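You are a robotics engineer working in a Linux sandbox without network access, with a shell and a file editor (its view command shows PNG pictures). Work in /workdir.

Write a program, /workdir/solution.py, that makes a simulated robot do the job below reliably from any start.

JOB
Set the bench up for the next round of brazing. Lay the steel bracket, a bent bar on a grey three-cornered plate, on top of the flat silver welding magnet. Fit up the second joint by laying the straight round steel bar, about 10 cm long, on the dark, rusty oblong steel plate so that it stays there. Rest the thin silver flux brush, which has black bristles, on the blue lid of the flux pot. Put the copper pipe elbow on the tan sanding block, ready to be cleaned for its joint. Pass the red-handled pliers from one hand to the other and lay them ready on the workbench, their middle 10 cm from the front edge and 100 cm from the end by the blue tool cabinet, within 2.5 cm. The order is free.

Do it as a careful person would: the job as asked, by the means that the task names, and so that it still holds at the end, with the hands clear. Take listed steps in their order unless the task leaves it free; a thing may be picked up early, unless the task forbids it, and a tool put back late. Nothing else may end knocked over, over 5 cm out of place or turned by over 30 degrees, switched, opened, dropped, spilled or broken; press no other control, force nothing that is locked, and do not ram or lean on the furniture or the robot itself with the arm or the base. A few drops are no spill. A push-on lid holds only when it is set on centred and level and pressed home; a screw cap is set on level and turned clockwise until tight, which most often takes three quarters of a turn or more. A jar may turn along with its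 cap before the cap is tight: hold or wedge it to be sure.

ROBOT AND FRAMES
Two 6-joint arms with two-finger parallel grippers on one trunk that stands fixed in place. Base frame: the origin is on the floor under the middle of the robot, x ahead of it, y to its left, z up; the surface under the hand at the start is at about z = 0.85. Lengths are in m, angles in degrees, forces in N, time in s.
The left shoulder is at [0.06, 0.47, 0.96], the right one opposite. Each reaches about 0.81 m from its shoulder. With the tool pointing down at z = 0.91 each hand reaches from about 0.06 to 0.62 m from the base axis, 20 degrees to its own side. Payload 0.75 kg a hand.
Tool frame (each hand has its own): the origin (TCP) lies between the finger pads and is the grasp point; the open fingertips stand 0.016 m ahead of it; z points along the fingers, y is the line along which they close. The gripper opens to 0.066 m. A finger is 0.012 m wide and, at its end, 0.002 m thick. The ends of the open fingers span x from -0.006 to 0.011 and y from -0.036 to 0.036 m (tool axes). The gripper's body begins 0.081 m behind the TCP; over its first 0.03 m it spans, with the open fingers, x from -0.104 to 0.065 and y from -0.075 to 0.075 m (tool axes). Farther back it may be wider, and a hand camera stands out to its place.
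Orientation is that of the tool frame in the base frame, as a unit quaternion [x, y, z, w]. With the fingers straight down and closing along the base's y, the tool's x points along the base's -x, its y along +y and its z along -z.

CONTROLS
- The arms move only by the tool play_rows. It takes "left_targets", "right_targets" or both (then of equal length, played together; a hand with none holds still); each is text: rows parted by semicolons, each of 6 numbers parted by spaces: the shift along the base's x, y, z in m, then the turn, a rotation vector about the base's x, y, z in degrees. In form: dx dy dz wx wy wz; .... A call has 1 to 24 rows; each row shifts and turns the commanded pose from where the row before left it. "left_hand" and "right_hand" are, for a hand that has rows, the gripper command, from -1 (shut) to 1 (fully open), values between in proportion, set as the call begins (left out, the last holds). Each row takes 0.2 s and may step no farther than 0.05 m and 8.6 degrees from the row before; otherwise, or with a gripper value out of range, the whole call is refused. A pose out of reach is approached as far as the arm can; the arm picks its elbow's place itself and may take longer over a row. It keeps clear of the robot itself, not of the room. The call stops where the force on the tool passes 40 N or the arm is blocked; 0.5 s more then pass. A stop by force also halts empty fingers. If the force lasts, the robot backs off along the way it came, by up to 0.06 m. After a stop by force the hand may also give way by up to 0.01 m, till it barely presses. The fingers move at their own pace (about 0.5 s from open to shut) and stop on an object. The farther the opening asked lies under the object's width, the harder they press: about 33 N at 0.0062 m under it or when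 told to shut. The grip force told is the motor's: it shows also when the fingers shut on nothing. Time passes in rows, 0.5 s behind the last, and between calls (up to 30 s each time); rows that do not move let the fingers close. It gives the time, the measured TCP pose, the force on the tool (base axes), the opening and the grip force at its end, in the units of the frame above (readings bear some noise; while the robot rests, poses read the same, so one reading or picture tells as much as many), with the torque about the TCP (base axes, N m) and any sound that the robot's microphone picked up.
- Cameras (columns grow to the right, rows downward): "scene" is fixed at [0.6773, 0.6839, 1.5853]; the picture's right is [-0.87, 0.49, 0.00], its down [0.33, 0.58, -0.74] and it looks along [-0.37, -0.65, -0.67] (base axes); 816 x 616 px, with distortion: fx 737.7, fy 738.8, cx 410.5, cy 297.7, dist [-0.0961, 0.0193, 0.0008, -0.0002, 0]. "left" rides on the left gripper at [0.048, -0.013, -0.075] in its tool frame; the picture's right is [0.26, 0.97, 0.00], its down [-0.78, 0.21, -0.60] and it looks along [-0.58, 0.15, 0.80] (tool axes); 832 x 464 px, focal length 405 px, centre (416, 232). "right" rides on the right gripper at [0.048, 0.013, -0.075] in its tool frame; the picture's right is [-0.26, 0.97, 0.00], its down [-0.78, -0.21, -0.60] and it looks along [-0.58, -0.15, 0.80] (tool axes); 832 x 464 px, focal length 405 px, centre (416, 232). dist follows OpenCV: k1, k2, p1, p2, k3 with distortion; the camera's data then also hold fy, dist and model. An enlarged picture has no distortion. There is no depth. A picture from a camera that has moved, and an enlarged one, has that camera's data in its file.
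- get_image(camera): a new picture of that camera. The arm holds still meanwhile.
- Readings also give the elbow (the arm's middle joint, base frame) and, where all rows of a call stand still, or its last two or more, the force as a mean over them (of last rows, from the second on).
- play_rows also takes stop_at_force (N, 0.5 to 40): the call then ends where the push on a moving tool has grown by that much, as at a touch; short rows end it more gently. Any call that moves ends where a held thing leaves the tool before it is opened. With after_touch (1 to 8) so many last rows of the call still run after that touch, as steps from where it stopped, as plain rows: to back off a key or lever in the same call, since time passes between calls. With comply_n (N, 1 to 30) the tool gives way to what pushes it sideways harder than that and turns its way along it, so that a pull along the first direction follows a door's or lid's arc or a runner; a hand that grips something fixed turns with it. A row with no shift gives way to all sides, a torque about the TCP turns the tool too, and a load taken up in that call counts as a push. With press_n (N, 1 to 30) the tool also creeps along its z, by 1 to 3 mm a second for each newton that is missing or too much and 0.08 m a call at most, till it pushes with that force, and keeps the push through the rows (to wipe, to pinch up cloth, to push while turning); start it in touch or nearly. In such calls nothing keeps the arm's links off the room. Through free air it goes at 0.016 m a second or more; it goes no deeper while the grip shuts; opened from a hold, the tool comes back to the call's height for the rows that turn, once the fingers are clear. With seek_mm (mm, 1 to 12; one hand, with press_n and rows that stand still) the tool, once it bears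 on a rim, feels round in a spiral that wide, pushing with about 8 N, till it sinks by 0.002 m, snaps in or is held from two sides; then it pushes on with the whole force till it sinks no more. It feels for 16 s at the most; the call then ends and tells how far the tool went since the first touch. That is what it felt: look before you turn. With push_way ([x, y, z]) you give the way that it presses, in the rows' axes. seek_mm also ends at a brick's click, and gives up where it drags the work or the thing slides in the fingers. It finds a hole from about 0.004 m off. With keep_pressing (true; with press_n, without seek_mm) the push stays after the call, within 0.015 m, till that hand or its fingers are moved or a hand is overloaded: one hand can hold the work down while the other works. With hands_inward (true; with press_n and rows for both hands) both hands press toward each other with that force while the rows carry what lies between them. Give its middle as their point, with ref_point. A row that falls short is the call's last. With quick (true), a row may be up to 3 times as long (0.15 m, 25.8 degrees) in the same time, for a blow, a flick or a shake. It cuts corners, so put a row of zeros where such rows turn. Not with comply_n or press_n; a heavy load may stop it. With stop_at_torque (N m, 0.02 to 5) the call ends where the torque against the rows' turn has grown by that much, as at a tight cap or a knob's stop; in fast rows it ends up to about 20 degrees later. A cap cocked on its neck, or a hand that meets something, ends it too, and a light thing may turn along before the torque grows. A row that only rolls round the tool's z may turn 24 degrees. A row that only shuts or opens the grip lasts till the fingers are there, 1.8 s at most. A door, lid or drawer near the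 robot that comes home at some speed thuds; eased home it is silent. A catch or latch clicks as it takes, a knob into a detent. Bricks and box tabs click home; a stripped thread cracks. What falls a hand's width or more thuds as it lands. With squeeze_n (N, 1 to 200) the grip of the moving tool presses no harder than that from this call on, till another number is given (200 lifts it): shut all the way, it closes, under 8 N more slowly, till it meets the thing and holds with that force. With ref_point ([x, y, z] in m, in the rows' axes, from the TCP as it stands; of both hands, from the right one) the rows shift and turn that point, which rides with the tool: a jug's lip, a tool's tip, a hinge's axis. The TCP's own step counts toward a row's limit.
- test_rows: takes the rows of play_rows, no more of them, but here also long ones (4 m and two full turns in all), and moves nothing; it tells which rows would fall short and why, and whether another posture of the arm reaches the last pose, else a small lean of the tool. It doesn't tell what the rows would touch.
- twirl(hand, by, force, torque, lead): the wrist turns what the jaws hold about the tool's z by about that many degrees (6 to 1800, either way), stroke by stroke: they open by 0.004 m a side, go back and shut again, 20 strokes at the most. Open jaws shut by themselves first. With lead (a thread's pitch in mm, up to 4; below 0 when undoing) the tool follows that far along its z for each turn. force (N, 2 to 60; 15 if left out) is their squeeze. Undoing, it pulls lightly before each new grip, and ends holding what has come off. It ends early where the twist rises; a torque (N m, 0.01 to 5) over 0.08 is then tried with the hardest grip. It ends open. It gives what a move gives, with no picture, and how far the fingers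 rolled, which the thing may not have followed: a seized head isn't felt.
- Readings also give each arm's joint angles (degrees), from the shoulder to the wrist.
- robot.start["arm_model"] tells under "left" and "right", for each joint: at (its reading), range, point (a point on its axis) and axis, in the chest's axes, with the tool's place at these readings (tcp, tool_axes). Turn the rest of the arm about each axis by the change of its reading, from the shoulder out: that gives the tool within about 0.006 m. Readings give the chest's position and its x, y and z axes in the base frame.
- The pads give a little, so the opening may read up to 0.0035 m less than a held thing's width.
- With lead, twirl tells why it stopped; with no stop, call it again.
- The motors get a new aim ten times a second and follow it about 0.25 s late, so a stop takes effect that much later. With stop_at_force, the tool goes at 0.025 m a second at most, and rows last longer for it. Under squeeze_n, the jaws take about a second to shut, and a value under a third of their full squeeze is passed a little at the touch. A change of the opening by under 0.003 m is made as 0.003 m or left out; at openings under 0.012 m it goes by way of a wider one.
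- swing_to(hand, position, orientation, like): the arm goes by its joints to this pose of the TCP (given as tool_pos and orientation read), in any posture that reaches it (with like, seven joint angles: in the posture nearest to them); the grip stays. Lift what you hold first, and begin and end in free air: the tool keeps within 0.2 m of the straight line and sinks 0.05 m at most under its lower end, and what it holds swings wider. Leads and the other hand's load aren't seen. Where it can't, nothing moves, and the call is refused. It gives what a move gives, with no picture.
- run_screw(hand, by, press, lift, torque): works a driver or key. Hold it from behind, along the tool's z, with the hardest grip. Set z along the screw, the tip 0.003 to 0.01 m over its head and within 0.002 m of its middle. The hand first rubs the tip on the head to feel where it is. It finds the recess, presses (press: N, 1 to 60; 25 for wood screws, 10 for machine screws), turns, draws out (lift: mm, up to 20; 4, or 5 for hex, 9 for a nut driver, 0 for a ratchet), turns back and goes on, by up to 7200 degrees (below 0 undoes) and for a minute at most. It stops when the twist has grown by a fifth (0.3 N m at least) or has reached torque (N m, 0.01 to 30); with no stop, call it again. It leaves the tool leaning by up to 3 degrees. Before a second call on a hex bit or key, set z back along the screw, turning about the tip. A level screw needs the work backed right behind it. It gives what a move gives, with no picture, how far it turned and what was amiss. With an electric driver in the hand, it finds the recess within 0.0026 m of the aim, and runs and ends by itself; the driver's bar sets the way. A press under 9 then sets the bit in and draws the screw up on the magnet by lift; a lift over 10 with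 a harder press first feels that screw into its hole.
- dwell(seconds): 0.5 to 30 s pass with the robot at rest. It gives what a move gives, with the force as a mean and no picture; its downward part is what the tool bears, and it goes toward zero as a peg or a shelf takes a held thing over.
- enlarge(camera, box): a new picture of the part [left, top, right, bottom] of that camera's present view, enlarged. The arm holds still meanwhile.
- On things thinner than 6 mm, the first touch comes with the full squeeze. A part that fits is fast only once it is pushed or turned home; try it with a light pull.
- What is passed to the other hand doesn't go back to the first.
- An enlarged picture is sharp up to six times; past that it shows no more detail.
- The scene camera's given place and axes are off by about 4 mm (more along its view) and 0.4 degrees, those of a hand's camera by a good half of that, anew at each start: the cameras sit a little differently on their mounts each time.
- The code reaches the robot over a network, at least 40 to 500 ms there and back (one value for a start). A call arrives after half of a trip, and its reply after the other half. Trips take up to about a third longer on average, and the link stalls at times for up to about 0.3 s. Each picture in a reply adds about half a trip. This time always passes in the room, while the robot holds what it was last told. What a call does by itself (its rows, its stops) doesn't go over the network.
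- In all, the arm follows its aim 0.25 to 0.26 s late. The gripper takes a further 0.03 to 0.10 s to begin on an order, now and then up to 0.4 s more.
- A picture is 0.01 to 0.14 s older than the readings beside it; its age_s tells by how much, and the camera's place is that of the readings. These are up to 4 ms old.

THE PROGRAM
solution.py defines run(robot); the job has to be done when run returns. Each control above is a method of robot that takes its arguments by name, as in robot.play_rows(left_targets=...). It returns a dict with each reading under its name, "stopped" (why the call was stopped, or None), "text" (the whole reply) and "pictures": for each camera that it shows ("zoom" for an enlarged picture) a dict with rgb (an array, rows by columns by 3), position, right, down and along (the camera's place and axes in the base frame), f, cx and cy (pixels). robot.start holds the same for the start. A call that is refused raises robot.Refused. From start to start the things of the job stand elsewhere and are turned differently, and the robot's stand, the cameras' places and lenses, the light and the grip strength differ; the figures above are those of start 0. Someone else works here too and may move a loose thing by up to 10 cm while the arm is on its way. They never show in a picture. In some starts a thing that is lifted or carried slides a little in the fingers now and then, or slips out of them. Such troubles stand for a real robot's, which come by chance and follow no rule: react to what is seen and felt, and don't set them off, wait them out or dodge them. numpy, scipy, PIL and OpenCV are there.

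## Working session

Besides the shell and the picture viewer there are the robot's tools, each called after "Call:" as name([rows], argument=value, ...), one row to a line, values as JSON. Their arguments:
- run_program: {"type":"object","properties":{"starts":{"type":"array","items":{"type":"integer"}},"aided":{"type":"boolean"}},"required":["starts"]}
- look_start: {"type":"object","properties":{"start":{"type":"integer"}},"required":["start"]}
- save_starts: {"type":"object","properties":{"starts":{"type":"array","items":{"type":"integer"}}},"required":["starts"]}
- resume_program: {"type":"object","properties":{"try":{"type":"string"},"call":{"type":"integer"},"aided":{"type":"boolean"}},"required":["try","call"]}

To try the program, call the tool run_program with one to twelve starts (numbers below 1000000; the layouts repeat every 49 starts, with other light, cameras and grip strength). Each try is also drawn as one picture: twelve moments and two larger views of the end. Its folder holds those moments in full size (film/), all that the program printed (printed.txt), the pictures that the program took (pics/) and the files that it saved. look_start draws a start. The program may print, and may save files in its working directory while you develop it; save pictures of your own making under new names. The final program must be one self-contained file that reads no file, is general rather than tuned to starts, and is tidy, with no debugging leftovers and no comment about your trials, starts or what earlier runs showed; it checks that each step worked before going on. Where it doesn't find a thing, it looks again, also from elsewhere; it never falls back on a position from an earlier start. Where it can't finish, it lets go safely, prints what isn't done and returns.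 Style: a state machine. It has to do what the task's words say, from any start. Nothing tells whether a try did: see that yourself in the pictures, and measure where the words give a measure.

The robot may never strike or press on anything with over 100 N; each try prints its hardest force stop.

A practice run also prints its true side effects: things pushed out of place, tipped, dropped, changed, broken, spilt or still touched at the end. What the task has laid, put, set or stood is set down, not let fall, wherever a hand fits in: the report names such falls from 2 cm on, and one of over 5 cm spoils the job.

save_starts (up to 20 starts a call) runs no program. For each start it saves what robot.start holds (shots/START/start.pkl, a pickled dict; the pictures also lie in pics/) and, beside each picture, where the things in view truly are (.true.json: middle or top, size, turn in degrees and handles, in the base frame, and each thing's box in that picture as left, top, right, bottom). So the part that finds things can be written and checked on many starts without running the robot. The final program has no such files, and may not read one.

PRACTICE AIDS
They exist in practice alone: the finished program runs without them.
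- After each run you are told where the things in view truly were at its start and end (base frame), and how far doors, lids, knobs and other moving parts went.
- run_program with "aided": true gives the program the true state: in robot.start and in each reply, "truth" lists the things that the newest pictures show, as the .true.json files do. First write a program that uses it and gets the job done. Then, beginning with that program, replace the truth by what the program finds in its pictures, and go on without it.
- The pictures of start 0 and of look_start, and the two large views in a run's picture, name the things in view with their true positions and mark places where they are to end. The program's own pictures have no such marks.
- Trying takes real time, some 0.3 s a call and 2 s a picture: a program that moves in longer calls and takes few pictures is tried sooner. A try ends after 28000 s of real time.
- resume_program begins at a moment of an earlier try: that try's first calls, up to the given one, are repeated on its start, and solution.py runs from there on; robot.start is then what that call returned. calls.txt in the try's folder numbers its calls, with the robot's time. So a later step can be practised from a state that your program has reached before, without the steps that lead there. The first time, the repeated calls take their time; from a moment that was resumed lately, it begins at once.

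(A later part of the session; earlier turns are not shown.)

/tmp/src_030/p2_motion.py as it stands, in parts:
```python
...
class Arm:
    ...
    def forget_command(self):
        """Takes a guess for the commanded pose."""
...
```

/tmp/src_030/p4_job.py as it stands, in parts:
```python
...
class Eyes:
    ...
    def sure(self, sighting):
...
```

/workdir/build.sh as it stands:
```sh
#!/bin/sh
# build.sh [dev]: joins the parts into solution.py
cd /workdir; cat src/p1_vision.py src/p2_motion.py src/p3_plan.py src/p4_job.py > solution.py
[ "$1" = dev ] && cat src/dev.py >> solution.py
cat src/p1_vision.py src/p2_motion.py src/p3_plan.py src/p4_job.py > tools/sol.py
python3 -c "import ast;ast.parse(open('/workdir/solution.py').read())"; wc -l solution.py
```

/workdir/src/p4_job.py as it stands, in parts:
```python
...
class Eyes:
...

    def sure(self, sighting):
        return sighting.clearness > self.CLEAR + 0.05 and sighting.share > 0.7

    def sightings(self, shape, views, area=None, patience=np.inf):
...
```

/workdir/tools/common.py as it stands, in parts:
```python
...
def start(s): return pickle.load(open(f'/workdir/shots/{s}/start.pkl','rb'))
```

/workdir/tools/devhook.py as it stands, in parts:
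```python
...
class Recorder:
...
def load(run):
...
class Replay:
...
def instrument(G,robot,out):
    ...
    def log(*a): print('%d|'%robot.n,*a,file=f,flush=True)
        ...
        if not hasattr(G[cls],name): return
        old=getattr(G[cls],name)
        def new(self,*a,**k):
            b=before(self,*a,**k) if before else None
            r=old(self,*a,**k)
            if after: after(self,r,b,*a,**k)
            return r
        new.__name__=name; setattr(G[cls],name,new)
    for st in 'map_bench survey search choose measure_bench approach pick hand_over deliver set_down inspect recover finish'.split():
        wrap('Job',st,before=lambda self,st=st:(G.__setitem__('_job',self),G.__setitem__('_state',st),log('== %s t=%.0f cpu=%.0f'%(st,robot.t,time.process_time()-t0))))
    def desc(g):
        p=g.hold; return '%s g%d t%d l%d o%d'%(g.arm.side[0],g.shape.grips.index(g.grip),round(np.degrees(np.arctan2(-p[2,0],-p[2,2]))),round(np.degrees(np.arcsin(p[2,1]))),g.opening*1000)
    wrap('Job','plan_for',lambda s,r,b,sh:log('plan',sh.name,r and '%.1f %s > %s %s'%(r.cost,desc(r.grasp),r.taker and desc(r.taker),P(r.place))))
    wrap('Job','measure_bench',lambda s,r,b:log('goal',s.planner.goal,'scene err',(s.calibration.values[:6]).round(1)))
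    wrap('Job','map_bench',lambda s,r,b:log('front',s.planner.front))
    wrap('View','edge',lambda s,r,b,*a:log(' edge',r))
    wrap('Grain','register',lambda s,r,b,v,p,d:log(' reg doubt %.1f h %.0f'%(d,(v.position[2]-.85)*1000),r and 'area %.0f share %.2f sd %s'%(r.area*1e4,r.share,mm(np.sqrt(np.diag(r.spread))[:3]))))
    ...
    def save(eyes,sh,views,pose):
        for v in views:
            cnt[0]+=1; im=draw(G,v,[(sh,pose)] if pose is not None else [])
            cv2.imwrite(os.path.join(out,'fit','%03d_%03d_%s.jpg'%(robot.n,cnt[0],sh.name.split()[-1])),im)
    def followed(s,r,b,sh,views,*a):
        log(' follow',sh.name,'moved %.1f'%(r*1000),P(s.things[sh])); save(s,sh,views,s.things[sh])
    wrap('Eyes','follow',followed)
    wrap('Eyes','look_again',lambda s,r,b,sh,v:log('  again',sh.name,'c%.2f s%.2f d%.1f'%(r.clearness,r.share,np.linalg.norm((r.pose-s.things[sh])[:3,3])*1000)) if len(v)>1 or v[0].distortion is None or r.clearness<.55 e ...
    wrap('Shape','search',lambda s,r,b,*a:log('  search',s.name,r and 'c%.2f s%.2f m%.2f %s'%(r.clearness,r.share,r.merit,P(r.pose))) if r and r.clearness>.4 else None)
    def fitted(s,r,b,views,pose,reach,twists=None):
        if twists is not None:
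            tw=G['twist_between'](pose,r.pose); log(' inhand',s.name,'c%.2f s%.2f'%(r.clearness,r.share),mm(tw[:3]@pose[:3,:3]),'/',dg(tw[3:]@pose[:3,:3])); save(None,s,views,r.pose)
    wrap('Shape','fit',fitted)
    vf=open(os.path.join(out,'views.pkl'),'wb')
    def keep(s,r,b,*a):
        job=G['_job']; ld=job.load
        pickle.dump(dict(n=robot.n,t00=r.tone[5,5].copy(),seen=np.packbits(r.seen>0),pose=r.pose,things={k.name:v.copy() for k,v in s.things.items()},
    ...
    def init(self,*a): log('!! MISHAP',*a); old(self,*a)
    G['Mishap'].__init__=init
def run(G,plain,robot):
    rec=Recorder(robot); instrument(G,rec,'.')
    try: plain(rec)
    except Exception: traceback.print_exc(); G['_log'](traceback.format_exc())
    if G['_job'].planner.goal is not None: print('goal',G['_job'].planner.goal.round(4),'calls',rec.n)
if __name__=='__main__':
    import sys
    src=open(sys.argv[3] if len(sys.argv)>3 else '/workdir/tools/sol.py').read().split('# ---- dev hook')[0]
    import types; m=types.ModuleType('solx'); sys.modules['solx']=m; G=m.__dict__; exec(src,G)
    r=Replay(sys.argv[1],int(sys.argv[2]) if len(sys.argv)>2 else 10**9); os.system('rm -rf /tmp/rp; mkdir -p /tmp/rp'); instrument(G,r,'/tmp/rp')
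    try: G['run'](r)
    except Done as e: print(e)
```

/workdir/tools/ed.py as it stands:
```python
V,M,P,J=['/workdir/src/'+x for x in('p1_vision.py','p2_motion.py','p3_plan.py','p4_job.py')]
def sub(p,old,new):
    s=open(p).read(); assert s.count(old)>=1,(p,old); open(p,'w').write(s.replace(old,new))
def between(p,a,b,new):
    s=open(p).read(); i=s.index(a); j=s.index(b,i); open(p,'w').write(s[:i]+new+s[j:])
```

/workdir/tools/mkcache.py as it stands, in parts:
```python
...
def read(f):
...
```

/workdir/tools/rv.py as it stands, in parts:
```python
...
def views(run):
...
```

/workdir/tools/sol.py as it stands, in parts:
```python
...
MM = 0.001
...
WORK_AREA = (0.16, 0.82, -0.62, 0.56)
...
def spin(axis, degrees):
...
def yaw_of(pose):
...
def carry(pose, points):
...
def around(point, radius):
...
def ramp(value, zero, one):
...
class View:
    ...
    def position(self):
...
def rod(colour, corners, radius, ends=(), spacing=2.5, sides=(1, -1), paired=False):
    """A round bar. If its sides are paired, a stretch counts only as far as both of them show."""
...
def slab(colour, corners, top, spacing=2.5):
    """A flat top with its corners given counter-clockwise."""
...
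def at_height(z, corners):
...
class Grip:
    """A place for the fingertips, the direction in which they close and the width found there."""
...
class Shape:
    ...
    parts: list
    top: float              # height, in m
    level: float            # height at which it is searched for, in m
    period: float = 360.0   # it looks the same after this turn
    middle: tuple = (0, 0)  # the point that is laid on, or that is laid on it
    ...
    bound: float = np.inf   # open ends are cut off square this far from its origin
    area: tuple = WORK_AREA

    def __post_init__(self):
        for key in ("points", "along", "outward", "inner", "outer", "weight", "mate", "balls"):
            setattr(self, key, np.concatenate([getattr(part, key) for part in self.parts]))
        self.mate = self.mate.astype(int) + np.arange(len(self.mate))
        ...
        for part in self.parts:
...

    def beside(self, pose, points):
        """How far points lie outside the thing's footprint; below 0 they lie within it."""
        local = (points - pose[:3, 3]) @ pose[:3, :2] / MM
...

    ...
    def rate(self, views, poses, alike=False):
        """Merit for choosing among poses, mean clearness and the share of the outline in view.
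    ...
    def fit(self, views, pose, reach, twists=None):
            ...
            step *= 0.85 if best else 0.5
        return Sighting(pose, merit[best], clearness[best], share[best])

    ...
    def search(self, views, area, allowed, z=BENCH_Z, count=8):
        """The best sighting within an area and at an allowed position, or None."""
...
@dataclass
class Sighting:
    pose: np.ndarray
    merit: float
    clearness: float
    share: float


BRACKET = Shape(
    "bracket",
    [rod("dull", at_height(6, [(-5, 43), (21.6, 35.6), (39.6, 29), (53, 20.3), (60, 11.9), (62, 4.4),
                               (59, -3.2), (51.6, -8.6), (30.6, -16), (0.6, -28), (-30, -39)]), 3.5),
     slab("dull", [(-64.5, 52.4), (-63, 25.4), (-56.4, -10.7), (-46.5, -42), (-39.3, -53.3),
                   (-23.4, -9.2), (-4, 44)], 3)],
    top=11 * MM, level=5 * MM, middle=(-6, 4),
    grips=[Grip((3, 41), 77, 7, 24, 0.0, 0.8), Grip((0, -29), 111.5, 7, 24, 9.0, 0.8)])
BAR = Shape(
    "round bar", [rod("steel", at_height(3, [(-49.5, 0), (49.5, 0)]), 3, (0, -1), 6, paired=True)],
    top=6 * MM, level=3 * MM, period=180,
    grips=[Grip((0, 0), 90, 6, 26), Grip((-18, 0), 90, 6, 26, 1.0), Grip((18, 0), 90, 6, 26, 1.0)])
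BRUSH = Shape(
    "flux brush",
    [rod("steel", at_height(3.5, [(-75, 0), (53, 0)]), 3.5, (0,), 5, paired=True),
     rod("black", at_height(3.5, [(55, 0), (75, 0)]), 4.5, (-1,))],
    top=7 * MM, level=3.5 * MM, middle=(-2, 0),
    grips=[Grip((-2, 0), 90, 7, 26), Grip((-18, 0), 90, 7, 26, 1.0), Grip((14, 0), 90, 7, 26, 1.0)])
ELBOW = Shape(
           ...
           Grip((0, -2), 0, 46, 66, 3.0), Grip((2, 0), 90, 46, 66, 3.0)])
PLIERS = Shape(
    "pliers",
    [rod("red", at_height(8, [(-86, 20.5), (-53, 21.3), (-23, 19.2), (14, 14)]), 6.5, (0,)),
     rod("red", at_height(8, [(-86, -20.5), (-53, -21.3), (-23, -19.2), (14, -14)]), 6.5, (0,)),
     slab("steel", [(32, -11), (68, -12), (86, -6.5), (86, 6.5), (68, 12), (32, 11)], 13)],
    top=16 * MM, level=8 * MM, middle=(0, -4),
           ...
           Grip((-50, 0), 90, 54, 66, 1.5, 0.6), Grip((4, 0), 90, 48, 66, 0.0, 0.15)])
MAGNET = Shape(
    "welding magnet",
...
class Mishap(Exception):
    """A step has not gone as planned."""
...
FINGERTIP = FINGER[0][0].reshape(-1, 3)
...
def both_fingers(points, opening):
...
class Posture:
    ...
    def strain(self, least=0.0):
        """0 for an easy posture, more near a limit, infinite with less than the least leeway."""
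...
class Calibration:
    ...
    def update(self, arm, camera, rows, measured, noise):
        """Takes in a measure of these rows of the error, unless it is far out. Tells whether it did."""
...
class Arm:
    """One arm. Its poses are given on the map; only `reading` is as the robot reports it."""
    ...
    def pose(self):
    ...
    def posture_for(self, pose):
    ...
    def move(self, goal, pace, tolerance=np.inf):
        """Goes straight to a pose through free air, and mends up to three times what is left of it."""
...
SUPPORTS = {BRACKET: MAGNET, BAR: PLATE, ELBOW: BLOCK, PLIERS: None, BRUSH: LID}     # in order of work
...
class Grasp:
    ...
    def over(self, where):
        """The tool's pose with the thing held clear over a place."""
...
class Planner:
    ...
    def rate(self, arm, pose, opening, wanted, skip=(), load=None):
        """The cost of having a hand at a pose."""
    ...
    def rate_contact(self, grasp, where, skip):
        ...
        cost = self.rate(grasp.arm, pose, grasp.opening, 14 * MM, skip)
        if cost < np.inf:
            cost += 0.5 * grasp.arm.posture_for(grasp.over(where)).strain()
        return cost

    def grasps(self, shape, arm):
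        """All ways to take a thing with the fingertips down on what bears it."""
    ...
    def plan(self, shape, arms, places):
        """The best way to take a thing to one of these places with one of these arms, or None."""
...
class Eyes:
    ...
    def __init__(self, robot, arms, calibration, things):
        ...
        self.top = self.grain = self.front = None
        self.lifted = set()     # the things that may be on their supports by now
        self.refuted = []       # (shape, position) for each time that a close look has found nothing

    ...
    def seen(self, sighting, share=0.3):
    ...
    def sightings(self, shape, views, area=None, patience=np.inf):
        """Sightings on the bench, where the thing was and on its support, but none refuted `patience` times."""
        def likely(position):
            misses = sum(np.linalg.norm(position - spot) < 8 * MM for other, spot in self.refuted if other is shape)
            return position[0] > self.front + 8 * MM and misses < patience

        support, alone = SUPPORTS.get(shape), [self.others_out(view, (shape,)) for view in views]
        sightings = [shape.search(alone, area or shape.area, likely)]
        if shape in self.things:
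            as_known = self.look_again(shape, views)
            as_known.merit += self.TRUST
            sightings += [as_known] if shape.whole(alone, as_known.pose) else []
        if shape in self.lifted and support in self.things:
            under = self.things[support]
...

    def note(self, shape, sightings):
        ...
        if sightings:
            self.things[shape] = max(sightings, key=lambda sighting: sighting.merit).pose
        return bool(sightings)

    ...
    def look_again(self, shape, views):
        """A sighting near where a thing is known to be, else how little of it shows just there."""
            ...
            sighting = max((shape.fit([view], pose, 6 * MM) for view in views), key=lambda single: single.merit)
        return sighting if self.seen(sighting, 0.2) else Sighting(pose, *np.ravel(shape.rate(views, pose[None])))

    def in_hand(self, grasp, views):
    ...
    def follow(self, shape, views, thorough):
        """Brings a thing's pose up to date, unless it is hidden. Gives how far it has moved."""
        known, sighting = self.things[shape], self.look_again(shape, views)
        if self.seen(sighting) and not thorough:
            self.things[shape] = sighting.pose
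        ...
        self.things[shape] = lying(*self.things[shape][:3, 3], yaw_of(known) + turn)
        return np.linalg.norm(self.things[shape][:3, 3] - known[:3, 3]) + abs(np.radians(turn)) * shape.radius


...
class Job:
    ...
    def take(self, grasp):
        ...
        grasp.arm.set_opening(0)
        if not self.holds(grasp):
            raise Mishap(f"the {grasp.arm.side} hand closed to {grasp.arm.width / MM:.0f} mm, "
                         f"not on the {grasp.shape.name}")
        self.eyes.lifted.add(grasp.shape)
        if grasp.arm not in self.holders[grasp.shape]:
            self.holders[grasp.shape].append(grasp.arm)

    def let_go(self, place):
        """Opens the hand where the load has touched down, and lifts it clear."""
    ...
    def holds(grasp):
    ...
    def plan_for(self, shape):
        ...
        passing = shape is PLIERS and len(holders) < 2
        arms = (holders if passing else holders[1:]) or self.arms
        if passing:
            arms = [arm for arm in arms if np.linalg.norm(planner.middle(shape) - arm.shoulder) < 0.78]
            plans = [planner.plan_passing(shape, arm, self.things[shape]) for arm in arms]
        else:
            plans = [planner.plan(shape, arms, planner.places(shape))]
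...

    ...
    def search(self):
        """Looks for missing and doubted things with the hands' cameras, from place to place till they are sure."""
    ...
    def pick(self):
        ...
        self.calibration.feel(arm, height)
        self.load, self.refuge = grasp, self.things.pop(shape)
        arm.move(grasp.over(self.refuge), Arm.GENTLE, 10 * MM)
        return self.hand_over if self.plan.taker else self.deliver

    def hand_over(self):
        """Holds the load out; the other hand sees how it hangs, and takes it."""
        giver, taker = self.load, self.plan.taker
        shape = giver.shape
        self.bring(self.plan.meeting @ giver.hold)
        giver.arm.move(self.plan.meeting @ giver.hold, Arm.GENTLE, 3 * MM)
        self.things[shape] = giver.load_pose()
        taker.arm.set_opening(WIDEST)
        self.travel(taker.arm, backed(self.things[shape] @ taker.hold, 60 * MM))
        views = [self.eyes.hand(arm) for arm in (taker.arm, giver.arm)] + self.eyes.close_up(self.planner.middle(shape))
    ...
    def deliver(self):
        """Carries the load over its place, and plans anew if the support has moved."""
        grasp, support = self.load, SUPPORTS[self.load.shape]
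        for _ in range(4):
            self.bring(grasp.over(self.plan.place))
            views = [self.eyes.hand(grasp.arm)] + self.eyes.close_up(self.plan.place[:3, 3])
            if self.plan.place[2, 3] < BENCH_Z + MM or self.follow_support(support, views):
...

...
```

```bash
cd /workdir; python3 - <<'E'
import sys; sys.path.insert(0,'tools')
from ed import *
sub(V,'''    area: tuple = WORK_AREA

    def __post_init__''','''    area: tuple = WORK_AREA
    gape: float = 0.0       # how far its hinge stands open, in degrees
    forms: tuple = ()       # the shapes that a hinged thing may take, the shut one first

    def __post_init__''')
sub(V,'''    def beside(self, pose, points):
        """How far points lie outside''','''    def become(self, form):
        vars(self).update(vars(form), forms=self.forms)

    def beside(self, pose, points):
        """How far points lie outside''')
sub(V,'return Sighting(pose, merit[best], clearness[best], share[best])','return Sighting(self, pose, merit[best], clearness[best], share[best])')
sub(V,'''class Sighting:
    pose: np.ndarray
    merit: float
    clearness: float
    share: float

''','''class Sighting:
    form: Shape
    pose: np.ndarray
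    merit: float
    clearness: float
    share: float


def pliers(gape, forms=()):
    """The pliers with their halves turned apart about the rivet. Gaping ones are too wide for the usual grips."""
    def spread(corners):
        rivet = np.array([46, 0, 0])
        return [(rivet + spin("z", np.sign(y * (x - rivet[0])) * gape / 2) @ ((x, y, 0) - rivet))[:2]
                for x, y in corners]

    handle = np.array([(-86, 20.5), (-53, 21.3), (-23, 19.2), (14, 14)])
    parts = [rod("red", at_height(8, spread(handle * (1, side))), 6.5, (0,)) for side in (1, -1)]
    parts.append(slab("steel", spread([(32, -11), (68, -12), (86, -6.5), (86, 6.5), (68, 12), (32, 11)]), 13))
    grips = [Grip((-10, 0), 90, 50, 66, 0.0, 0.15), Grip((-33, 0), 90, 53, 66, 0.3, 0.3),
             Grip((-50, 0), 90, 54, 66, 1.5, 0.6), Grip((4, 0), 90, 48, 66, 0.0, 0.15)]
    pinches = [Grip((10, 0), 90, 46, 66), Grip((24, 0), 90, 34, 66, 1.0)]
    return Shape("pliers", parts, top=16 * MM, level=8 * MM, middle=(0, -4), grips=pinches if gape else grips,
                 gape=gape, forms=forms)

''')
between(V,'PLIERS = Shape(\n','MAGNET = Shape(','PLIERS = pliers(0, tuple(pliers(gape) for gape in range(0, 26, 5)))\n')

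sub(J,'return position[0] > self.front + 8 * MM and misses < patience','return position[0] > self.front + 8 * MM - 0.7 * shape.depth and misses < patience')
sub(J,'''        sightings = [shape.search(alone, area or shape.area, likely)]
''','''        sightings = [shape.search(alone, area or shape.area, likely)]
        if not (sightings[0] and sightings[0].clearness > self.CLEAR + 0.2):
            sightings += [form.search(alone, area or shape.area, likely) for form in shape.forms]
''')
sub(J,'''            self.things[shape] = max(sightings, key=lambda sighting: sighting.merit).pose
''','''            best = max(sightings, key=lambda sighting: sighting.merit)
            shape.become(best.form)
            self.things[shape] = best.pose
''')
sub(J,'''        return sighting if self.seen(sighting, 0.2) else Sighting(pose, *np.ravel(shape.rate(views, pose[None])))
''','''        if self.seen(sighting, 0.2):
            return sighting
        return Sighting(shape, pose, *np.ravel(shape.rate(views, pose[None])))
''')
sub(J,'''        known, sighting = self.things[shape], self.look_again(shape, views)
''','''        known, gape, sighting = self.things[shape], shape.gape, self.look_again(shape, views)
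''')
sub(J,'''        return np.linalg.norm(self.things[shape][:3, 3] - known[:3, 3]) + abs(np.radians(turn)) * shape.radius
''','''        swing = np.radians(abs(turn) + 2 * abs(shape.gape - gape)) * shape.radius
        return np.linalg.norm(self.things[shape][:3, 3] - known[:3, 3]) + swing
''')
sub(J,'''        self.lifted = set()     # the things that may be on their supports by now''','''        self.carried = set()    # the things that may be on their supports by now''')
sub(J,'if shape in self.lifted and support in self.things:','if shape in self.carried and support in self.things:')
sub(J,'''        if not self.holds(grasp):
            raise Mishap(f"the {grasp.arm.side} hand closed to {grasp.arm.width / MM:.0f} mm, "
                         f"not on the {grasp.shape.name}")
        self.eyes.lifted.add(grasp.shape)
''','''        if not (grasp.shape.gape or self.holds(grasp)):
            raise Mishap(f"the {grasp.arm.side} hand closed to {grasp.arm.width / MM:.0f} mm, "
                         f"not on the {grasp.shape.name}")
''')
sub(J,'''        arms = (holders if passing else holders[1:]) or self.arms
        if passing:
''','''        arms = (holders if passing else holders[1:]) or self.arms
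        if shape.gape:
            return planner.plan(shape, arms, [(0.0, self.things[shape])])
        if passing:
''')
sub(J,'''        self.load, self.refuge = grasp, self.things.pop(shape)
        arm.move(grasp.over(self.refuge), Arm.GENTLE, 10 * MM)
        return self.hand_over if self.plan.taker else self.deliver
''','''        self.load, self.refuge = grasp, self.things.pop(shape)
        return self.release_shut if shape.gape else self.lift

    def release_shut(self):
        """Leaves pliers that have been squeezed shut where they lie, for a better grip."""
        self.load.shape.become(self.load.shape.forms[0])
        self.let_go(self.refuge)
        return self.inspect

    def lift(self):
        self.load.arm.move(self.load.over(self.refuge), Arm.GENTLE, 10 * MM)
        return self.hand_over if self.plan.taker else self.deliver
''')
sub(J,'''        grasp, support = self.load, SUPPORTS[self.load.shape]
        for _ in range(4):
''','''        grasp, support = self.load, SUPPORTS[self.load.shape]
        self.eyes.carried.add(grasp.shape)
        for _ in range(4):
''')
sub(P,'''        if cost < np.inf:
            cost += 0.5 * grasp.arm.posture_for(grasp.over(where)).strain()
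        return cost
''','''        if cost < np.inf:
            tips = carry(pose, np.concatenate(both_fingers(FINGERTIP, grasp.opening)))[:, 0] - self.front
            cost += 0.5 * grasp.arm.posture_for(grasp.over(where)).strain() + 20 * ramp(tips.mean(), 6 * MM, -2 * MM)
        return cost
''')
sub(P,'''            tips = carry(pose, np.concatenate(both_fingers(FINGERTIP, grasp.opening)))[:, 0] - self.front
            cost += 0.5 * grasp.arm.posture_for(grasp.over(where)).strain() + 20 * ramp(tips.mean(), 6 * MM, -2 * MM)
''','''            over_edge = ramp(carry(where, grasp.pad)[0] - self.front, 6 * MM, -2 * MM)
            cost += 0.5 * grasp.arm.posture_for(grasp.over(where)).strain() + 20 * over_edge
''')
s=open('tools/devhook.py').read()
s=s.replace("approach pick hand_over","approach pick release_shut hand_over").replace("log('  search',s.name,r and","log('  search',s.name+('%d'%s.gape if getattr(s,'gape',0) else ''),r and")
open('tools/devhook.py','w').write(s)
E
./build.sh dev; python3 - <<'E'
import sys,time; sys.path.insert(0,'/workdir/tools')
from rv import *
from sol import *
V=views('/workdir/runs/030_start101')
for n in (183,186,225,226,287,305,353,356,570):
    v=V[n]['view']; t=time.time(); out=[]
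    for f in PLIERS.forms:
        s=f.search([v],around((0.29,-0.55),0.15),lambda p:True)
        out.append(s and '%d: c%.2f s%.2f m%.2f (%.0f %.0f y%.0f)'%(f.gape,s.clearness,s.share,s.merit,*(s.pose[:2,3]*1000),yaw_of(s.pose)))
    print(n,'%.1fs'%(time.time()-t),*out,sep=' | ')
E
```

```text
1950 solution.py
183 | 3.8s | 0: c0.79 s1.00 m0.49 (304 -496 y1) | 5: c0.60 s1.00 m0.30 (302 -495 y-2) | 10: c0.56 s0.88 m0.22 (302 -492 y-4) | 15: c0.67 s0.53 m0.20 (231 -497 y-164) | 20: c0.53 s0.81 m0.19 (304 -489 y-10) | 25: c0.63 s0.50 m0.17 (233 -490 y-162)
186 | 3.9s | 0: c0.56 s0.36 m0.09 (318 -601 y14) | 5: c0.56 s0.41 m0.11 (229 -524 y155) | 10: c0.63 s0.46 m0.15 (231 -526 y152) | 15: c0.69 s0.39 m0.15 (217 -578 y-158) | 20: c0.68 s0.56 m0.21 (315 -557 y-2) | 25: c0.76 s0.55 m0.26 (300 -557 y-3)
225 | 3.6s | 0: c0.42 s1.00 m0.12 (299 -569 y9) | 5: c0.42 s1.00 m0.12 (299 -567 y7) | 10: c0.44 s1.00 m0.14 (298 -565 y5) | 15: c0.48 s1.00 m0.18 (298 -563 y2) | 20: c0.56 s1.00 m0.26 (303 -559 y-2) | 25: c0.67 s1.00 m0.37 (298 -558 y-4)
226 | 3.2s | 0: c0.45 s1.00 m0.15 (299 -570 y9) | 5: c0.45 s1.00 m0.15 (299 -567 y7) | 10: c0.46 s1.00 m0.16 (298 -566 y4) | 15: c0.51 s1.00 m0.21 (298 -563 y2) | 20: c0.57 s1.00 m0.27 (303 -562 y-3) | 25: c0.69 s1.00 m0.39 (297 -559 y-3)
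287 | 3.8s | 0: c0.52 s0.28 m0.06 (247 -586 y-159) | 5: c0.74 s0.17 m0.08 (231 -554 y174) | 10: c0.35 s0.46 m0.02 (310 -558 y14) | 15: c0.48 s0.44 m0.08 (306 -563 y2) | 20: c0.59 s0.37 m0.11 (297 -562 y-0) | 25: c0.62 s0.38 m0.12 (297 -561 y-1)
305 | 3.9s | 0: c0.71 s0.48 m0.20 (237 -523 y153) | 5: c0.69 s0.49 m0.19 (299 -551 y-16) | 10: c0.70 s0.49 m0.20 (299 -553 y-13) | 15: c0.72 s0.47 m0.20 (298 -556 y-11) | 20: c0.76 s0.46 m0.21 (297 -557 y-8) | 25: c0.76 s0.43 m0.20 (296 -557 y-4)
353 | 3.7s | 0: c0.57 s0.76 m0.21 (297 -547 y-17) | 5: c0.59 s0.75 m0.22 (298 -550 y-15) | 10: c0.62 s0.73 m0.23 (297 -551 y-11) | 15: c0.67 s0.68 m0.25 (296 -553 y-9) | 20: c0.67 s0.68 m0.25 (296 -555 y-6) | 25: c0.70 s0.70 m0.28 (297 -558 y-4)
356 | 3.2s | 0: c0.46 s1.00 m0.16 (300 -549 y-16) | 5: c0.46 s1.00 m0.16 (297 -550 y-14) | 10: c0.48 s1.00 m0.18 (299 -553 y-11) | 15: c0.50 s1.00 m0.20 (298 -555 y-9) | 20: c0.56 s0.90 m0.24 (304 -558 y-5) | 25: c0.71 s0.85 m0.35 (298 -559 y-4)
570 | 3.3s | 0: c0.46 s0.93 m0.15 (297 -570 y9) | 5: c0.47 s0.92 m0.15 (296 -568 y8) | 10: c0.48 s0.92 m0.16 (298 -565 y5) | 15: c0.51 s0.92 m0.19 (298 -564 y1) | 20: c0.59 s0.86 m0.25 (311 -560 y-2) | 25: c0.77 s0.82 m0.38 (300 -560 y-4)
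```

```bash
cd /workdir; python3 - <<'E'
import sys; sys.path.insert(0,'tools')
from ed import *
sub(J,'''        if not (sightings[0] and sightings[0].clearness > self.CLEAR + 0.2):
''','''        if not (sightings[0] and self.sure(sightings[0], 0.2)):
''')
sub(J,'''    def sure(self, sighting):
        return sighting.clearness > self.CLEAR + 0.05 and sighting.share > 0.7
''','''    def sure(self, sighting, margin=0.05):
        return sighting.clearness > self.CLEAR + margin and sighting.share > 0.7
''')
E
./build.sh dev
```

```text
1950 solution.py
```

Call:
run_program(starts=[99,101], aided=true)

```text
start 99: the program ran to its end; ended at 360 s after 236 calls; force stops 0; side effects: none; picture: runs/031_start99/film.png
truly, at the start (base frame, m): brazed steel bracket middle [0.251, -0.123, 0.855], turned 108.0 degrees; welding magnet top top [0.44, -0.087, 0.871], turned -120.0 degrees; round steel bar middle [0.289, 0.323, 0.853], turned -108.0 degrees; rusty steel plate middle [0.422, 0.317, 0.851], turned -136.0 degrees; flux brush middle [0.246, 0.06, 0.854], turned -55.0 degrees; flux pot lid middle [0.38, 0.073, 0.893], turned -90.0 degrees; copper elbow middle [0.529, 0.262, 0.862], turned 80.0 degrees; sanding block middle [0.461, 0.078, 0.865], turned -95.0 degrees; pliers middle [0.396, -0.365, 0.858], turned 0.0 degrees; workbench top top [0.6, -0.1, 0.85], turned -90.0 degrees; welding magnet middle [0.444, -0.09, 0.861], turned -90.0 degrees; flux pot middle [0.38, 0.073, 0.873], turned -90.0 degrees; steel strip middle [0.617, 0.263, 0.915], turned -96.0 degrees; short bar offcut middle [0.595, 0.138, 0.853], turned -28.0 degrees; steel strip middle [0.615, 0.358, 0.915], turned -85.0 degrees; fire brick middle [0.64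, 0.313, 0.882], turned -86.0 degrees
truly, at the end (base frame, m): brazed steel bracket middle [0.439, -0.077, 0.876], turned 134.0 degrees; welding magnet top top [0.44, -0.087, 0.871], turned -120.0 degrees; round steel bar middle [0.424, 0.319, 0.856], turned -108.0 degrees; rusty steel plate middle [0.422, 0.317, 0.851], turned -136.0 degrees; flux brush middle [0.381, 0.069, 0.903], turned -70.0 degrees; flux pot lid middle [0.38, 0.073, 0.893], turned -90.0 degrees; copper elbow middle [0.467, 0.079, 0.893], turned 24.0 degrees; sanding block middle [0.462, 0.077, 0.865], turned -95.0 degrees; pliers middle [0.298, -0.208, 0.858], turned -51.0 degrees; workbench top top [0.6, -0.1, 0.85], turned -90.0 degrees; flux pot middle [0.38, 0.073, 0.873], turned -90.0 degrees; welding magnet middle [0.444, -0.09, 0.861], turned -90.0 degrees
truly, parts that move: gas knob turns from 0 (shut) to 180 (open) degrees: 0 at the start, 0 to 0 on the way, 0 at the end
The bench is set up.
goal [ 0.297  -0.2126  0.85  ] calls 236

start 101: the program ran to its end; ended at 630 s after 275 calls; force stops 0; side effects: none; picture: runs/031_start101/film.png
truly, at the start (base frame, m): brazed steel bracket middle [0.277, -0.261, 0.855], turned 164.0 degrees; welding magnet top top [0.44, -0.251, 0.871], turned -120.0 degrees; round steel bar middle [0.282, 0.172, 0.853], turned -11.0 degrees; rusty steel plate middle [0.344, 0.096, 0.851], turned -106.0 degrees; flux brush middle [0.251, -0.09, 0.854], turned 136.0 degrees; flux pot lid middle [0.38, -0.091, 0.893], turned -90.0 degrees; copper elbow middle [0.528, 0.048, 0.862], turned -93.0 degrees; sanding block middle [0.499, -0.055, 0.865], turned -63.0 degrees; pliers middle [0.293, -0.494, 0.858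], turned 0.0 degrees; workbench top top [0.6, -0.15, 0.85], turned -90.0 degrees; welding magnet middle [0.444, -0.254, 0.861], turned -90.0 degrees; flux pot middle [0.38, -0.091, 0.873], turned -90.0 degrees; steel strip middle [0.617, 0.099, 0.915], turned -96.0 degrees; short bar offcut middle [0.595, -0.026, 0.853], turned -28.0 degrees; steel strip middle [0.615, 0.194, 0.915], turned -85.0 degrees; fire brick middle [0.64, 0.149, 0.882], turned -86.0 degrees
truly, at the end (base frame, m): brazed steel bracket middle [0.439, -0.243, 0.876], turned 135.0 degrees; welding magnet top top [0.44, -0.251, 0.871], turned -120.0 degrees; round steel bar middle [0.345, 0.099, 0.856], turned 33.0 degrees; rusty steel plate middle [0.344, 0.096, 0.851], turned -106.0 degrees; flux brush middle [0.381, -0.088, 0.903], turned 134.0 degrees; flux pot lid middle [0.38, -0.091, 0.893], turned -90.0 degrees; copper elbow middle [0.506, -0.062, 0.892], turned -76.0 degrees; sanding block middle [0.5, -0.057, 0.865], turned -63.0 degrees; pliers middle [0.3, -0.254, 0.858], turned -61.0 degrees; workbench top top [0.6, -0.15, 0.85], turned -90.0 degrees; flux pot middle [0.38, -0.091, 0.873], turned -90.0 degrees; welding magnet middle [0.444, -0.254, 0.861], turned -90.0 degrees
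truly, parts that move: vice jaw slides from 0 (shut) to 80 (open) mm: 0 at the start, 0 to 0 on the way, 0 at the end; vice screw bar turns from 0 (shut) to 200 (open) degrees: 0 at the start, 0 to 0 on the way, 0 at the end; gas knob turns from 0 (shut) to 180 (open) degrees: 0 at the start, 0 to 0 on the way, 0 at the end
lift: the right arm stopped: stopped in row 10 (right hand): the held thing left the tool; the commanded pose is now the measured one
The bench is set up.
goal [ 0.313  -0.2577  0.85  ] calls 275
```

Call:
resume_program(try="030_start101", call=188, aided=true)

```text
start 101: the program crashed; ended at 486 s after 0 calls; force stops 0; side effects: none; picture: runs/032_start101/film.png
truly, at the start (base frame, m): brazed steel bracket middle [0.277, -0.261, 0.855], turned 164.0 degrees; welding magnet top top [0.44, -0.251, 0.871], turned -120.0 degrees; round steel bar middle [0.282, 0.172, 0.853], turned -11.0 degrees; rusty steel plate middle [0.344, 0.096, 0.851], turned -106.0 degrees; flux brush middle [0.251, -0.09, 0.854], turned 136.0 degrees; flux pot lid middle [0.38, -0.091, 0.893], turned -90.0 degrees; copper elbow middle [0.528, 0.048, 0.862], turned -93.0 degrees; sanding block middle [0.499, -0.055, 0.865], turned -63.0 degrees; pliers middle [0.293, -0.494, 0.858], turned 0.0 degrees; workbench top top [0.6, -0.15, 0.85], turned -90.0 degrees; welding magnet middle [0.444, -0.254, 0.861], turned -90.0 degrees; flux pot middle [0.38, -0.091, 0.873], turned -90.0 degrees; steel strip middle [0.617, 0.099, 0.915], turned -96.0 degrees; short bar offcut middle [0.595, -0.026, 0.853], turned -28.0 degrees; steel strip middle [0.615, 0.194, 0.915], turned -85.0 degrees; fire brick middle [0.64, 0.149, 0.882], turned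 -86.0 degrees
truly, at the end (base frame, m): brazed steel bracket middle [0.44, -0.247, 0.876], turned 134.0 degrees; welding magnet top top [0.44, -0.251, 0.871], turned -120.0 degrees; round steel bar middle [0.35, 0.096, 0.856], turned 33.0 degrees; rusty steel plate middle [0.344, 0.096, 0.851], turned -106.0 degrees; flux brush middle [0.378, -0.088, 0.903], turned 137.0 degrees; flux pot lid middle [0.38, -0.091, 0.893], turned -90.0 degrees; copper elbow middle [0.528, 0.048, 0.862], turned -93.0 degrees; sanding block middle [0.499, -0.055, 0.865], turned -63.0 degrees; pliers middle [0.288, -0.566, 0.858], turned 10.0 degrees; workbench top top [0.6, -0.15, 0.85], turned -90.0 degrees; flux pot middle [0.38, -0.091, 0.873], turned -90.0 degrees; welding magnet middle [0.444, -0.254, 0.861], turned -90.0 degrees
truly, parts that move: vice jaw slides from 0 (shut) to 80 (open) mm: 0 at the start, 0 to 0 on the way, 0 at the end; vice screw bar turns from 0 (shut) to 200 (open) degrees: 0 at the start, 0 to 0 on the way, 0 at the end
Traceback (most recent call last):
  File "/workdir/tools/devhook.py", line 100, in run
    try: plain(rec)
         ~~~~~^^^^^
  File "solution.py", line 1941, in run
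    Job(robot).run()
    ~~~^^^^^^^
  File "solution.py", line 1588, in __init__
    self.calibration = Calibration(np.array(robot.start["pictures"]["scene"]["position"]))
                                            ~~~~~~~~~~~~~~~~~~~~~~~^^^^^^^^^
KeyError: 'scene'
Traceback (most recent call last):
  File "solution.py", line 1950, in run
    _devhook.run(globals(), _plain_run, robot)
    ~~~~~~~~~~~~^^^^^^^^^^^^^^^^^^^^^^^^^^^^^^
  File "/workdir/tools/devhook.py", line 102, in run
    if G['_job'].planner.goal is not None: print('goal',G['_job'].planner.goal.round(4),'calls',rec.n)
       ~^^^^^^^^
KeyError: '_job'
```

Call:
resume_program(try="030_start99", call=40, aided=true)

```text
start 99: the program crashed; ended at 102 s after 0 calls; force stops 0; side effects: bracket was dropped, not set down; brazed steel bracket was let fall 6 cm into its place; picture: runs/033_start99/film.png
truly, at the start (base frame, m): brazed steel bracket middle [0.251, -0.123, 0.855], turned 108.0 degrees; welding magnet top top [0.44, -0.087, 0.871], turned -120.0 degrees; round steel bar middle [0.289, 0.323, 0.853], turned -108.0 degrees; rusty steel plate middle [0.422, 0.317, 0.851], turned -136.0 degrees; flux brush middle [0.246, 0.06, 0.854], turned -55.0 degrees; flux pot lid middle [0.38, 0.073, 0.893], turned -90.0 degrees; copper elbow middle [0.529, 0.262, 0.862], turned 80.0 degrees; sanding block middle [0.461, 0.078, 0.865], turned -95.0 degrees; pliers middle [0.396, -0.365, 0.858], turned 0.0 degrees; workbench top top [0.6, -0.1, 0.85], turned -90.0 degrees; welding magnet middle [0.444, -0.09, 0.861], turned -90.0 degrees; flux pot middle [0.38, 0.073, 0.873], turned -90.0 degrees; steel strip middle [0.617, 0.263, 0.915], turned -96.0 degrees; short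 bar offcut middle [0.595, 0.138, 0.853], turned -28.0 degrees; steel strip middle [0.615, 0.358, 0.915], turned -85.0 degrees; fire brick middle [0.64, 0.313, 0.882], turned -86.0 degrees
truly, at the end (base frame, m): brazed steel bracket middle [0.208, -0.123, 0.855], turned 112.0 degrees; welding magnet top top [0.44, -0.087, 0.871], turned -120.0 degrees; round steel bar middle [0.289, 0.323, 0.853], turned -108.0 degrees; rusty steel plate middle [0.422, 0.317, 0.851], turned -136.0 degrees; flux brush middle [0.246, 0.06, 0.854], turned -55.0 degrees; flux pot lid middle [0.38, 0.073, 0.893], turned -90.0 degrees; copper elbow middle [0.529, 0.262, 0.862], turned 80.0 degrees; sanding block middle [0.461, 0.078, 0.865], turned -95.0 degrees; pliers middle [0.396, -0.365, 0.858], turned 0.0 degrees; workbench top top [0.6, -0.1, 0.85], turned -90.0 degrees; welding magnet middle [0.444, -0.09, 0.861], turned -90.0 degrees; flux pot middle [0.38, 0.073, 0.873], turned -90.0 degrees
Traceback (most recent call last):
  File "/workdir/tools/devhook.py", line 100, in run
    try: plain(rec)
         ~~~~~^^^^^
  File "solution.py", line 1941, in run
    Job(robot).run()
    ~~~^^^^^^^
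  File "solution.py", line 1588, in __init__
    self.calibration = Calibration(np.array(robot.start["pictures"]["scene"]["position"]))
                                            ~~~~~~~~~~~~~~~~~~~~~~~^^^^^^^^^
KeyError: 'scene'
Traceback (most recent call last):
  File "solution.py", line 1950, in run
    _devhook.run(globals(), _plain_run, robot)
    ~~~~~~~~~~~~^^^^^^^^^^^^^^^^^^^^^^^^^^^^^^
  File "/workdir/tools/devhook.py", line 102, in run
    if G['_job'].planner.goal is not None: print('goal',G['_job'].planner.goal.round(4),'calls',rec.n)
       ~^^^^^^^^
KeyError: '_job'
```

```bash
cd /workdir; python3 - <<'E'
s=open('tools/devhook.py').read()
s=s.replace('''def run(G,plain,robot):
    rec=Recorder(robot); instrument''','''def run(G,plain,robot):
    if 'scene' not in robot.start.get('pictures',{}):
        for line in open('/workdir/tools/resumes.txt'):
            name,t=line.split()
            if abs(float(t)-robot.start['time'])<0.3:
                first=pickle.load(open('/workdir/runs/%s/calls.pkl'%name,'rb'))[2]
        now=dict(robot.start); robot.start=first; init=G['Job'].__init__
        def new(self,r):
            init(self,r); self.arms[0].readings.update(now)
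            for a in self.arms: a.forget_command()
        G['Job'].__init__=new
    rec=Recorder(robot); instrument''')
open('tools/devhook.py','w').write(s)
E
echo "030_start101 485.5
030_start99 101.5" > tools/resumes.txt
```

```text
(no output)
```

Call:
resume_program(try="030_start101", call=188, aided=true)

```text
start 101: the program ran to its end; ended at 2880 s after 789 calls; force stops 1, the hardest at 43 N; side effects: none; picture: runs/034_start101/film.png
truly, at the start (base frame, m): brazed steel bracket middle [0.277, -0.261, 0.855], turned 164.0 degrees; welding magnet top top [0.44, -0.251, 0.871], turned -120.0 degrees; round steel bar middle [0.282, 0.172, 0.853], turned -11.0 degrees; rusty steel plate middle [0.344, 0.096, 0.851], turned -106.0 degrees; flux brush middle [0.251, -0.09, 0.854], turned 136.0 degrees; flux pot lid middle [0.38, -0.091, 0.893], turned -90.0 degrees; copper elbow middle [0.528, 0.048, 0.862], turned -93.0 degrees; sanding block middle [0.499, -0.055, 0.865], turned -63.0 degrees; pliers middle [0.293, -0.494, 0.858], turned 0.0 degrees; workbench top top [0.6, -0.15, 0.85], turned -90.0 degrees; welding magnet middle [0.444, -0.254, 0.861], turned -90.0 degrees; flux pot middle [0.38, -0.091, 0.873], turned -90.0 degrees; steel strip middle [0.617, 0.099, 0.915], turned -96.0 degrees; short bar offcut middle [0.595, -0.026, 0.853], turned -28.0 degrees; steel strip middle [0.615, 0.194, 0.915], turned -85.0 degrees; fire brick middle [0.64, 0.149, 0.882], turned -86.0 degrees
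truly, at the end (base frame, m): brazed steel bracket middle [0.44, -0.247, 0.876], turned 134.0 degrees; welding magnet top top [0.44, -0.251, 0.871], turned -120.0 degrees; round steel bar middle [0.35, 0.096, 0.856], turned 33.0 degrees; rusty steel plate middle [0.344, 0.096, 0.851], turned -106.0 degrees; flux brush middle [0.378, -0.088, 0.903], turned 137.0 degrees; flux pot lid middle [0.38, -0.091, 0.893], turned -90.0 degrees; copper elbow middle [0.5, -0.056, 0.892], turned 58.0 degrees; sanding block middle [0.5, -0.054, 0.865], turned -63.0 degrees; pliers middle [0.303, -0.259, 0.858], turned -63.0 degrees; workbench top top [0.6, -0.15, 0.85], turned -90.0 degrees; flux pot middle [0.38, -0.091, 0.873], turned -90.0 degrees; welding magnet middle [0.444, -0.254, 0.861], turned -90.0 degrees
truly, parts that move: vice jaw slides from 0 (shut) to 80 (open) mm: 0 at the start, 0 to 0 on the way, 0 at the end; vice screw bar turns from 0 (shut) to 200 (open) degrees: 0 at the start, 0 to 0 on the way, 0 at the end; gas knob turns from 0 (shut) to 180 (open) degrees: 0 at the start, 0 to 0 on the way, 0 at the end
approach: the round bar is not where it was
pick: the left arm stopped: stopped in row 1 (left hand): the force on the tool passed its limit at 43 N (the readings are from after the stop); the commanded pose is now the measured one
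approach: the flux brush is not where it was
approach: the round bar is not where it was
approach: the round bar is not where it was
approach: the flux brush is not where it was
approach: the round bar is not where it was
approach: the flux brush is not where it was
approach: the round bar is not where it was
approach: the flux brush is not where it was
approach: the round bar is not where it was
approach: the flux brush is not where it was
Not done: bracket, round bar, flux brush
goal [ 0.313  -0.2598  0.85  ] calls 789
```

Call:
resume_program(try="030_start99", call=40, aided=true)

```text
start 99: the program ran to its end; ended at 558 s after 236 calls; force stops 0; side effects: none; picture: runs/035_start99/film.png
truly, at the start (base frame, m): brazed steel bracket middle [0.251, -0.123, 0.855], turned 108.0 degrees; welding magnet top top [0.44, -0.087, 0.871], turned -120.0 degrees; round steel bar middle [0.289, 0.323, 0.853], turned -108.0 degrees; rusty steel plate middle [0.422, 0.317, 0.851], turned -136.0 degrees; flux brush middle [0.246, 0.06, 0.854], turned -55.0 degrees; flux pot lid middle [0.38, 0.073, 0.893], turned -90.0 degrees; copper elbow middle [0.529, 0.262, 0.862], turned 80.0 degrees; sanding block middle [0.461, 0.078, 0.865], turned -95.0 degrees; pliers middle [0.396, -0.365, 0.858], turned 0.0 degrees; workbench top top [0.6, -0.1, 0.85], turned -90.0 degrees; welding magnet middle [0.444, -0.09, 0.861], turned -90.0 degrees; flux pot middle [0.38, 0.073, 0.873], turned -90.0 degrees; steel strip middle [0.617, 0.263, 0.915], turned -96.0 degrees; short bar offcut middle [0.595, 0.138, 0.853], turned -28.0 degrees; steel strip middle [0.615, 0.358, 0.915], turned -85.0 degrees; fire brick middle [0.64, 0.313, 0.882], turned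 -86.0 degrees
truly, at the end (base frame, m): brazed steel bracket middle [0.437, -0.088, 0.876], turned -99.0 degrees; welding magnet top top [0.44, -0.087, 0.871], turned -120.0 degrees; round steel bar middle [0.422, 0.309, 0.856], turned -107.0 degrees; rusty steel plate middle [0.422, 0.317, 0.851], turned -136.0 degrees; flux brush middle [0.381, 0.071, 0.903], turned -60.0 degrees; flux pot lid middle [0.38, 0.073, 0.893], turned -90.0 degrees; copper elbow middle [0.463, 0.076, 0.892], turned 26.0 degrees; sanding block middle [0.462, 0.077, 0.865], turned -95.0 degrees; pliers middle [0.302, -0.205, 0.858], turned -50.0 degrees; workbench top top [0.6, -0.1, 0.85], turned -90.0 degrees; flux pot middle [0.38, 0.073, 0.873], turned -90.0 degrees; welding magnet middle [0.444, -0.09, 0.861], turned -90.0 degrees
truly, parts that move: gas knob turns from 0 (shut) to 180 (open) degrees: 0 at the start, 0 to 0 on the way, 0 at the end
The bench is set up.
goal [ 0.298  -0.2123  0.85  ] calls 236
```

```bash
cd /workdir; grep -v "reg doubt\|learn\|feel\|== \(choose\|survey\|inspect\|set_down\|deliver\|approach\|pick\)\|edge\|again" runs/034_start101/log.txt | cut -c1-130 | grep "plan\|follow\|touch\|grip\|MISHAP\|==" | head -70; python3 tools/moves.py runs/034_start101 pliers | head -8
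```

```text
0| == map_bench t=0 cpu=0
21| == search t=532 cpu=91
87| plan round bar 6.7 r g0 t24 l0 o26 > None (354.5 90.5 3.0 y-126)
90| !! MISHAP the round bar is not where it was
90| == recover t=781 cpu=159
102| plan round bar None
102| plan copper elbow 9.9 l g1 t24 l10 o44 > None (293.0 -50.0 0.0 y-45)
102| == measure_bench t=789 cpu=232
114| plan round bar None
114| plan copper elbow 9.9 l g1 t24 l10 o44 > None (293.0 -50.0 0.0 y-45)
114| plan pliers 1.5 r g1 t0 l0 o66 > None (297.3 -558.7 0.0 y-4)
118|  follow pliers moved 4.2 (301.1 -560.1 0.0 y-4)
122|  follow pliers moved 3.6 (298.3 -559.2 0.0 y-4)
130|  touch r off 1.8 1.3 -1.4 / 0.0 -0.4 -0.2 F [2.0, -1.2, 14.2] calls 8
132|  grip r 0 -> 40.3 32.9
132| == release_shut t=912 cpu=301
145|  follow pliers moved 10.3 (299.4 -558.3 0.0 y-10)
155| plan round bar None
155| plan copper elbow 9.9 l g1 t24 l10 o44 > None (293.0 -50.0 0.0 y-45)
155| plan pliers 8.7 r g3 t-24 l0 o66 > l g2 t49 l0 o66 (316.5 -257.8 0.0 y-60)
158|  follow pliers moved 2.0 (300.4 -558.5 0.0 y-9)
161|  follow pliers moved 0.9 (300.5 -558.9 0.0 y-9)
170|  touch r off -1.2 -1.8 -1.0 / -0.0 0.2 -0.2 F [1.6, -0.6, 15.8] calls 9
172|  grip r 0 -> 48.2 32.9
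173| == hand_over t=1003 cpu=380
185|  grip l 0 -> 54.1 32.6
200|  touch l off 1.7 -1.2 7.3 / -0.4 -0.3 -0.1 F [-2.9, 14.7, 7.0] calls 6
211|  follow pliers moved 11.6 (320.5 -263.4 0.0 y-63)
221| plan round bar None
221| plan copper elbow 9.9 l g1 t24 l10 o44 > None (293.0 -50.0 0.0 y-45)
225|  follow copper elbow moved 1.7 (538.2 43.2 0.0 y-94)
230|  follow copper elbow moved 1.1 (538.2 42.6 0.0 y-93)
237|  touch l off 1.0 -0.1 6.3 / -0.3 -0.1 0.0 F [1.9, -0.3, 11.9] calls 7
239|  grip l 0 -> 23.4 33.1
252|  touch l off -0.1 -1.1 4.4 / -0.8 -0.7 -0.3 F [0.8, -4.8, 12.1] calls 7
261|  follow copper elbow moved 4.2 (296.7 -48.4 0.0 y-45)
271| plan round bar None
271| plan copper elbow 1.7 r g1 t24 l0 o44 > None (509.1 -59.9 30.0 y56)
274|  follow copper elbow moved 0.6 (296.7 -48.4 0.0 y-46)
278|  follow copper elbow moved 0.5 (296.7 -48.6 0.0 y-46)
287|  touch r off 1.6 -2.6 -0.5 / -0.3 -0.4 0.0 F [2.0, 12.0, 12.9] calls 9
289|  grip r 0 -> 23.4 32.6
295|  follow sanding block moved 1.7 (511.1 -60.6 0.0 y117)
304|  touch r off 2.2 1.4 -0.3 / 0.8 -0.5 -0.3 F [10.0, 7.4, 13.6] calls 9
312|  follow sanding block moved 3.1 (511.1 -59.1 0.0 y115)
312|  follow copper elbow moved 1.8 (510.6 -62.0 30.0 y57)
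322| plan round bar None
322| == search t=1289 cpu=541
375| plan round bar 18.8 l g2 t-12 l10 o18 > None (355.1 90.5 3.0 y34)
375| plan flux brush 8.1 l g2 t-34 l0 o26 > None (390.7 -95.5 49.0 y94)
379|  follow flux brush moved 317.5 (238.2 552.4 0.0 y-174)
379| plan round bar 9.9 l g0 t0 l0 o26 > None (355.1 90.5 3.0 y34)
379| plan flux brush 10.6 l g0 t-34 l0 o26 > None (391.3 -99.4 49.0 y-76)
382|  follow round bar moved 8.5 (267.1 544.9 0.0 y-4)
385|  follow round bar moved 0.0 (267.1 544.9 0.0 y-4)
387| !! MISHAP the left arm stopped: stopped in row 1 (left hand): the force on the tool passed its limit at 43 N (the readings ar
387| == recover t=1594 cpu=665
399| plan round bar 8.8 l g1 t0 l0 o26 > None (355.1 90.5 3.0 y34)
399| plan flux brush 8.4 l g0 t-34 l0 o26 > None (391.3 -99.4 49.0 y-76)
403| !! MISHAP the flux brush is not where it was
403| == recover t=1627 cpu=681
414| plan round bar 0.3 l g0 t0 l0 o26 > None (355.1 90.5 3.0 y34)
417| !! MISHAP the round bar is not where it was
417| == recover t=1659 cpu=695
428| == search t=1668 cpu=706
494| plan round bar 1.9 r g0 t24 l0 o26 > None (355.1 90.5 3.0 y54)
498| !! MISHAP the round bar is not where it was
498| == recover t=1906 cpu=774
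509| plan flux brush 2.7 l g0 t-34 l0 o26 > None (390.4 -95.6 49.0 y104)
512| !! MISHAP the flux brush is not where it was
1 swing_to pliers [0.288, -0.566, 0.858] 10.0
132 play_rows pliers [0.287, -0.555, 0.858] -10.0
173 play_rows pliers [0.289, -0.555, 0.892] -9.0
174 play_rows pliers [0.289, -0.554, 0.925] -9.0
175 play_rows pliers [0.298, -0.256, 0.927] -60.0
176 play_rows pliers [0.296, -0.256, 0.904] -61.0
179 play_rows pliers [0.295, -0.255, 0.901] -61.0
186 play_rows pliers [0.295, -0.253, 0.879] -61.0
```

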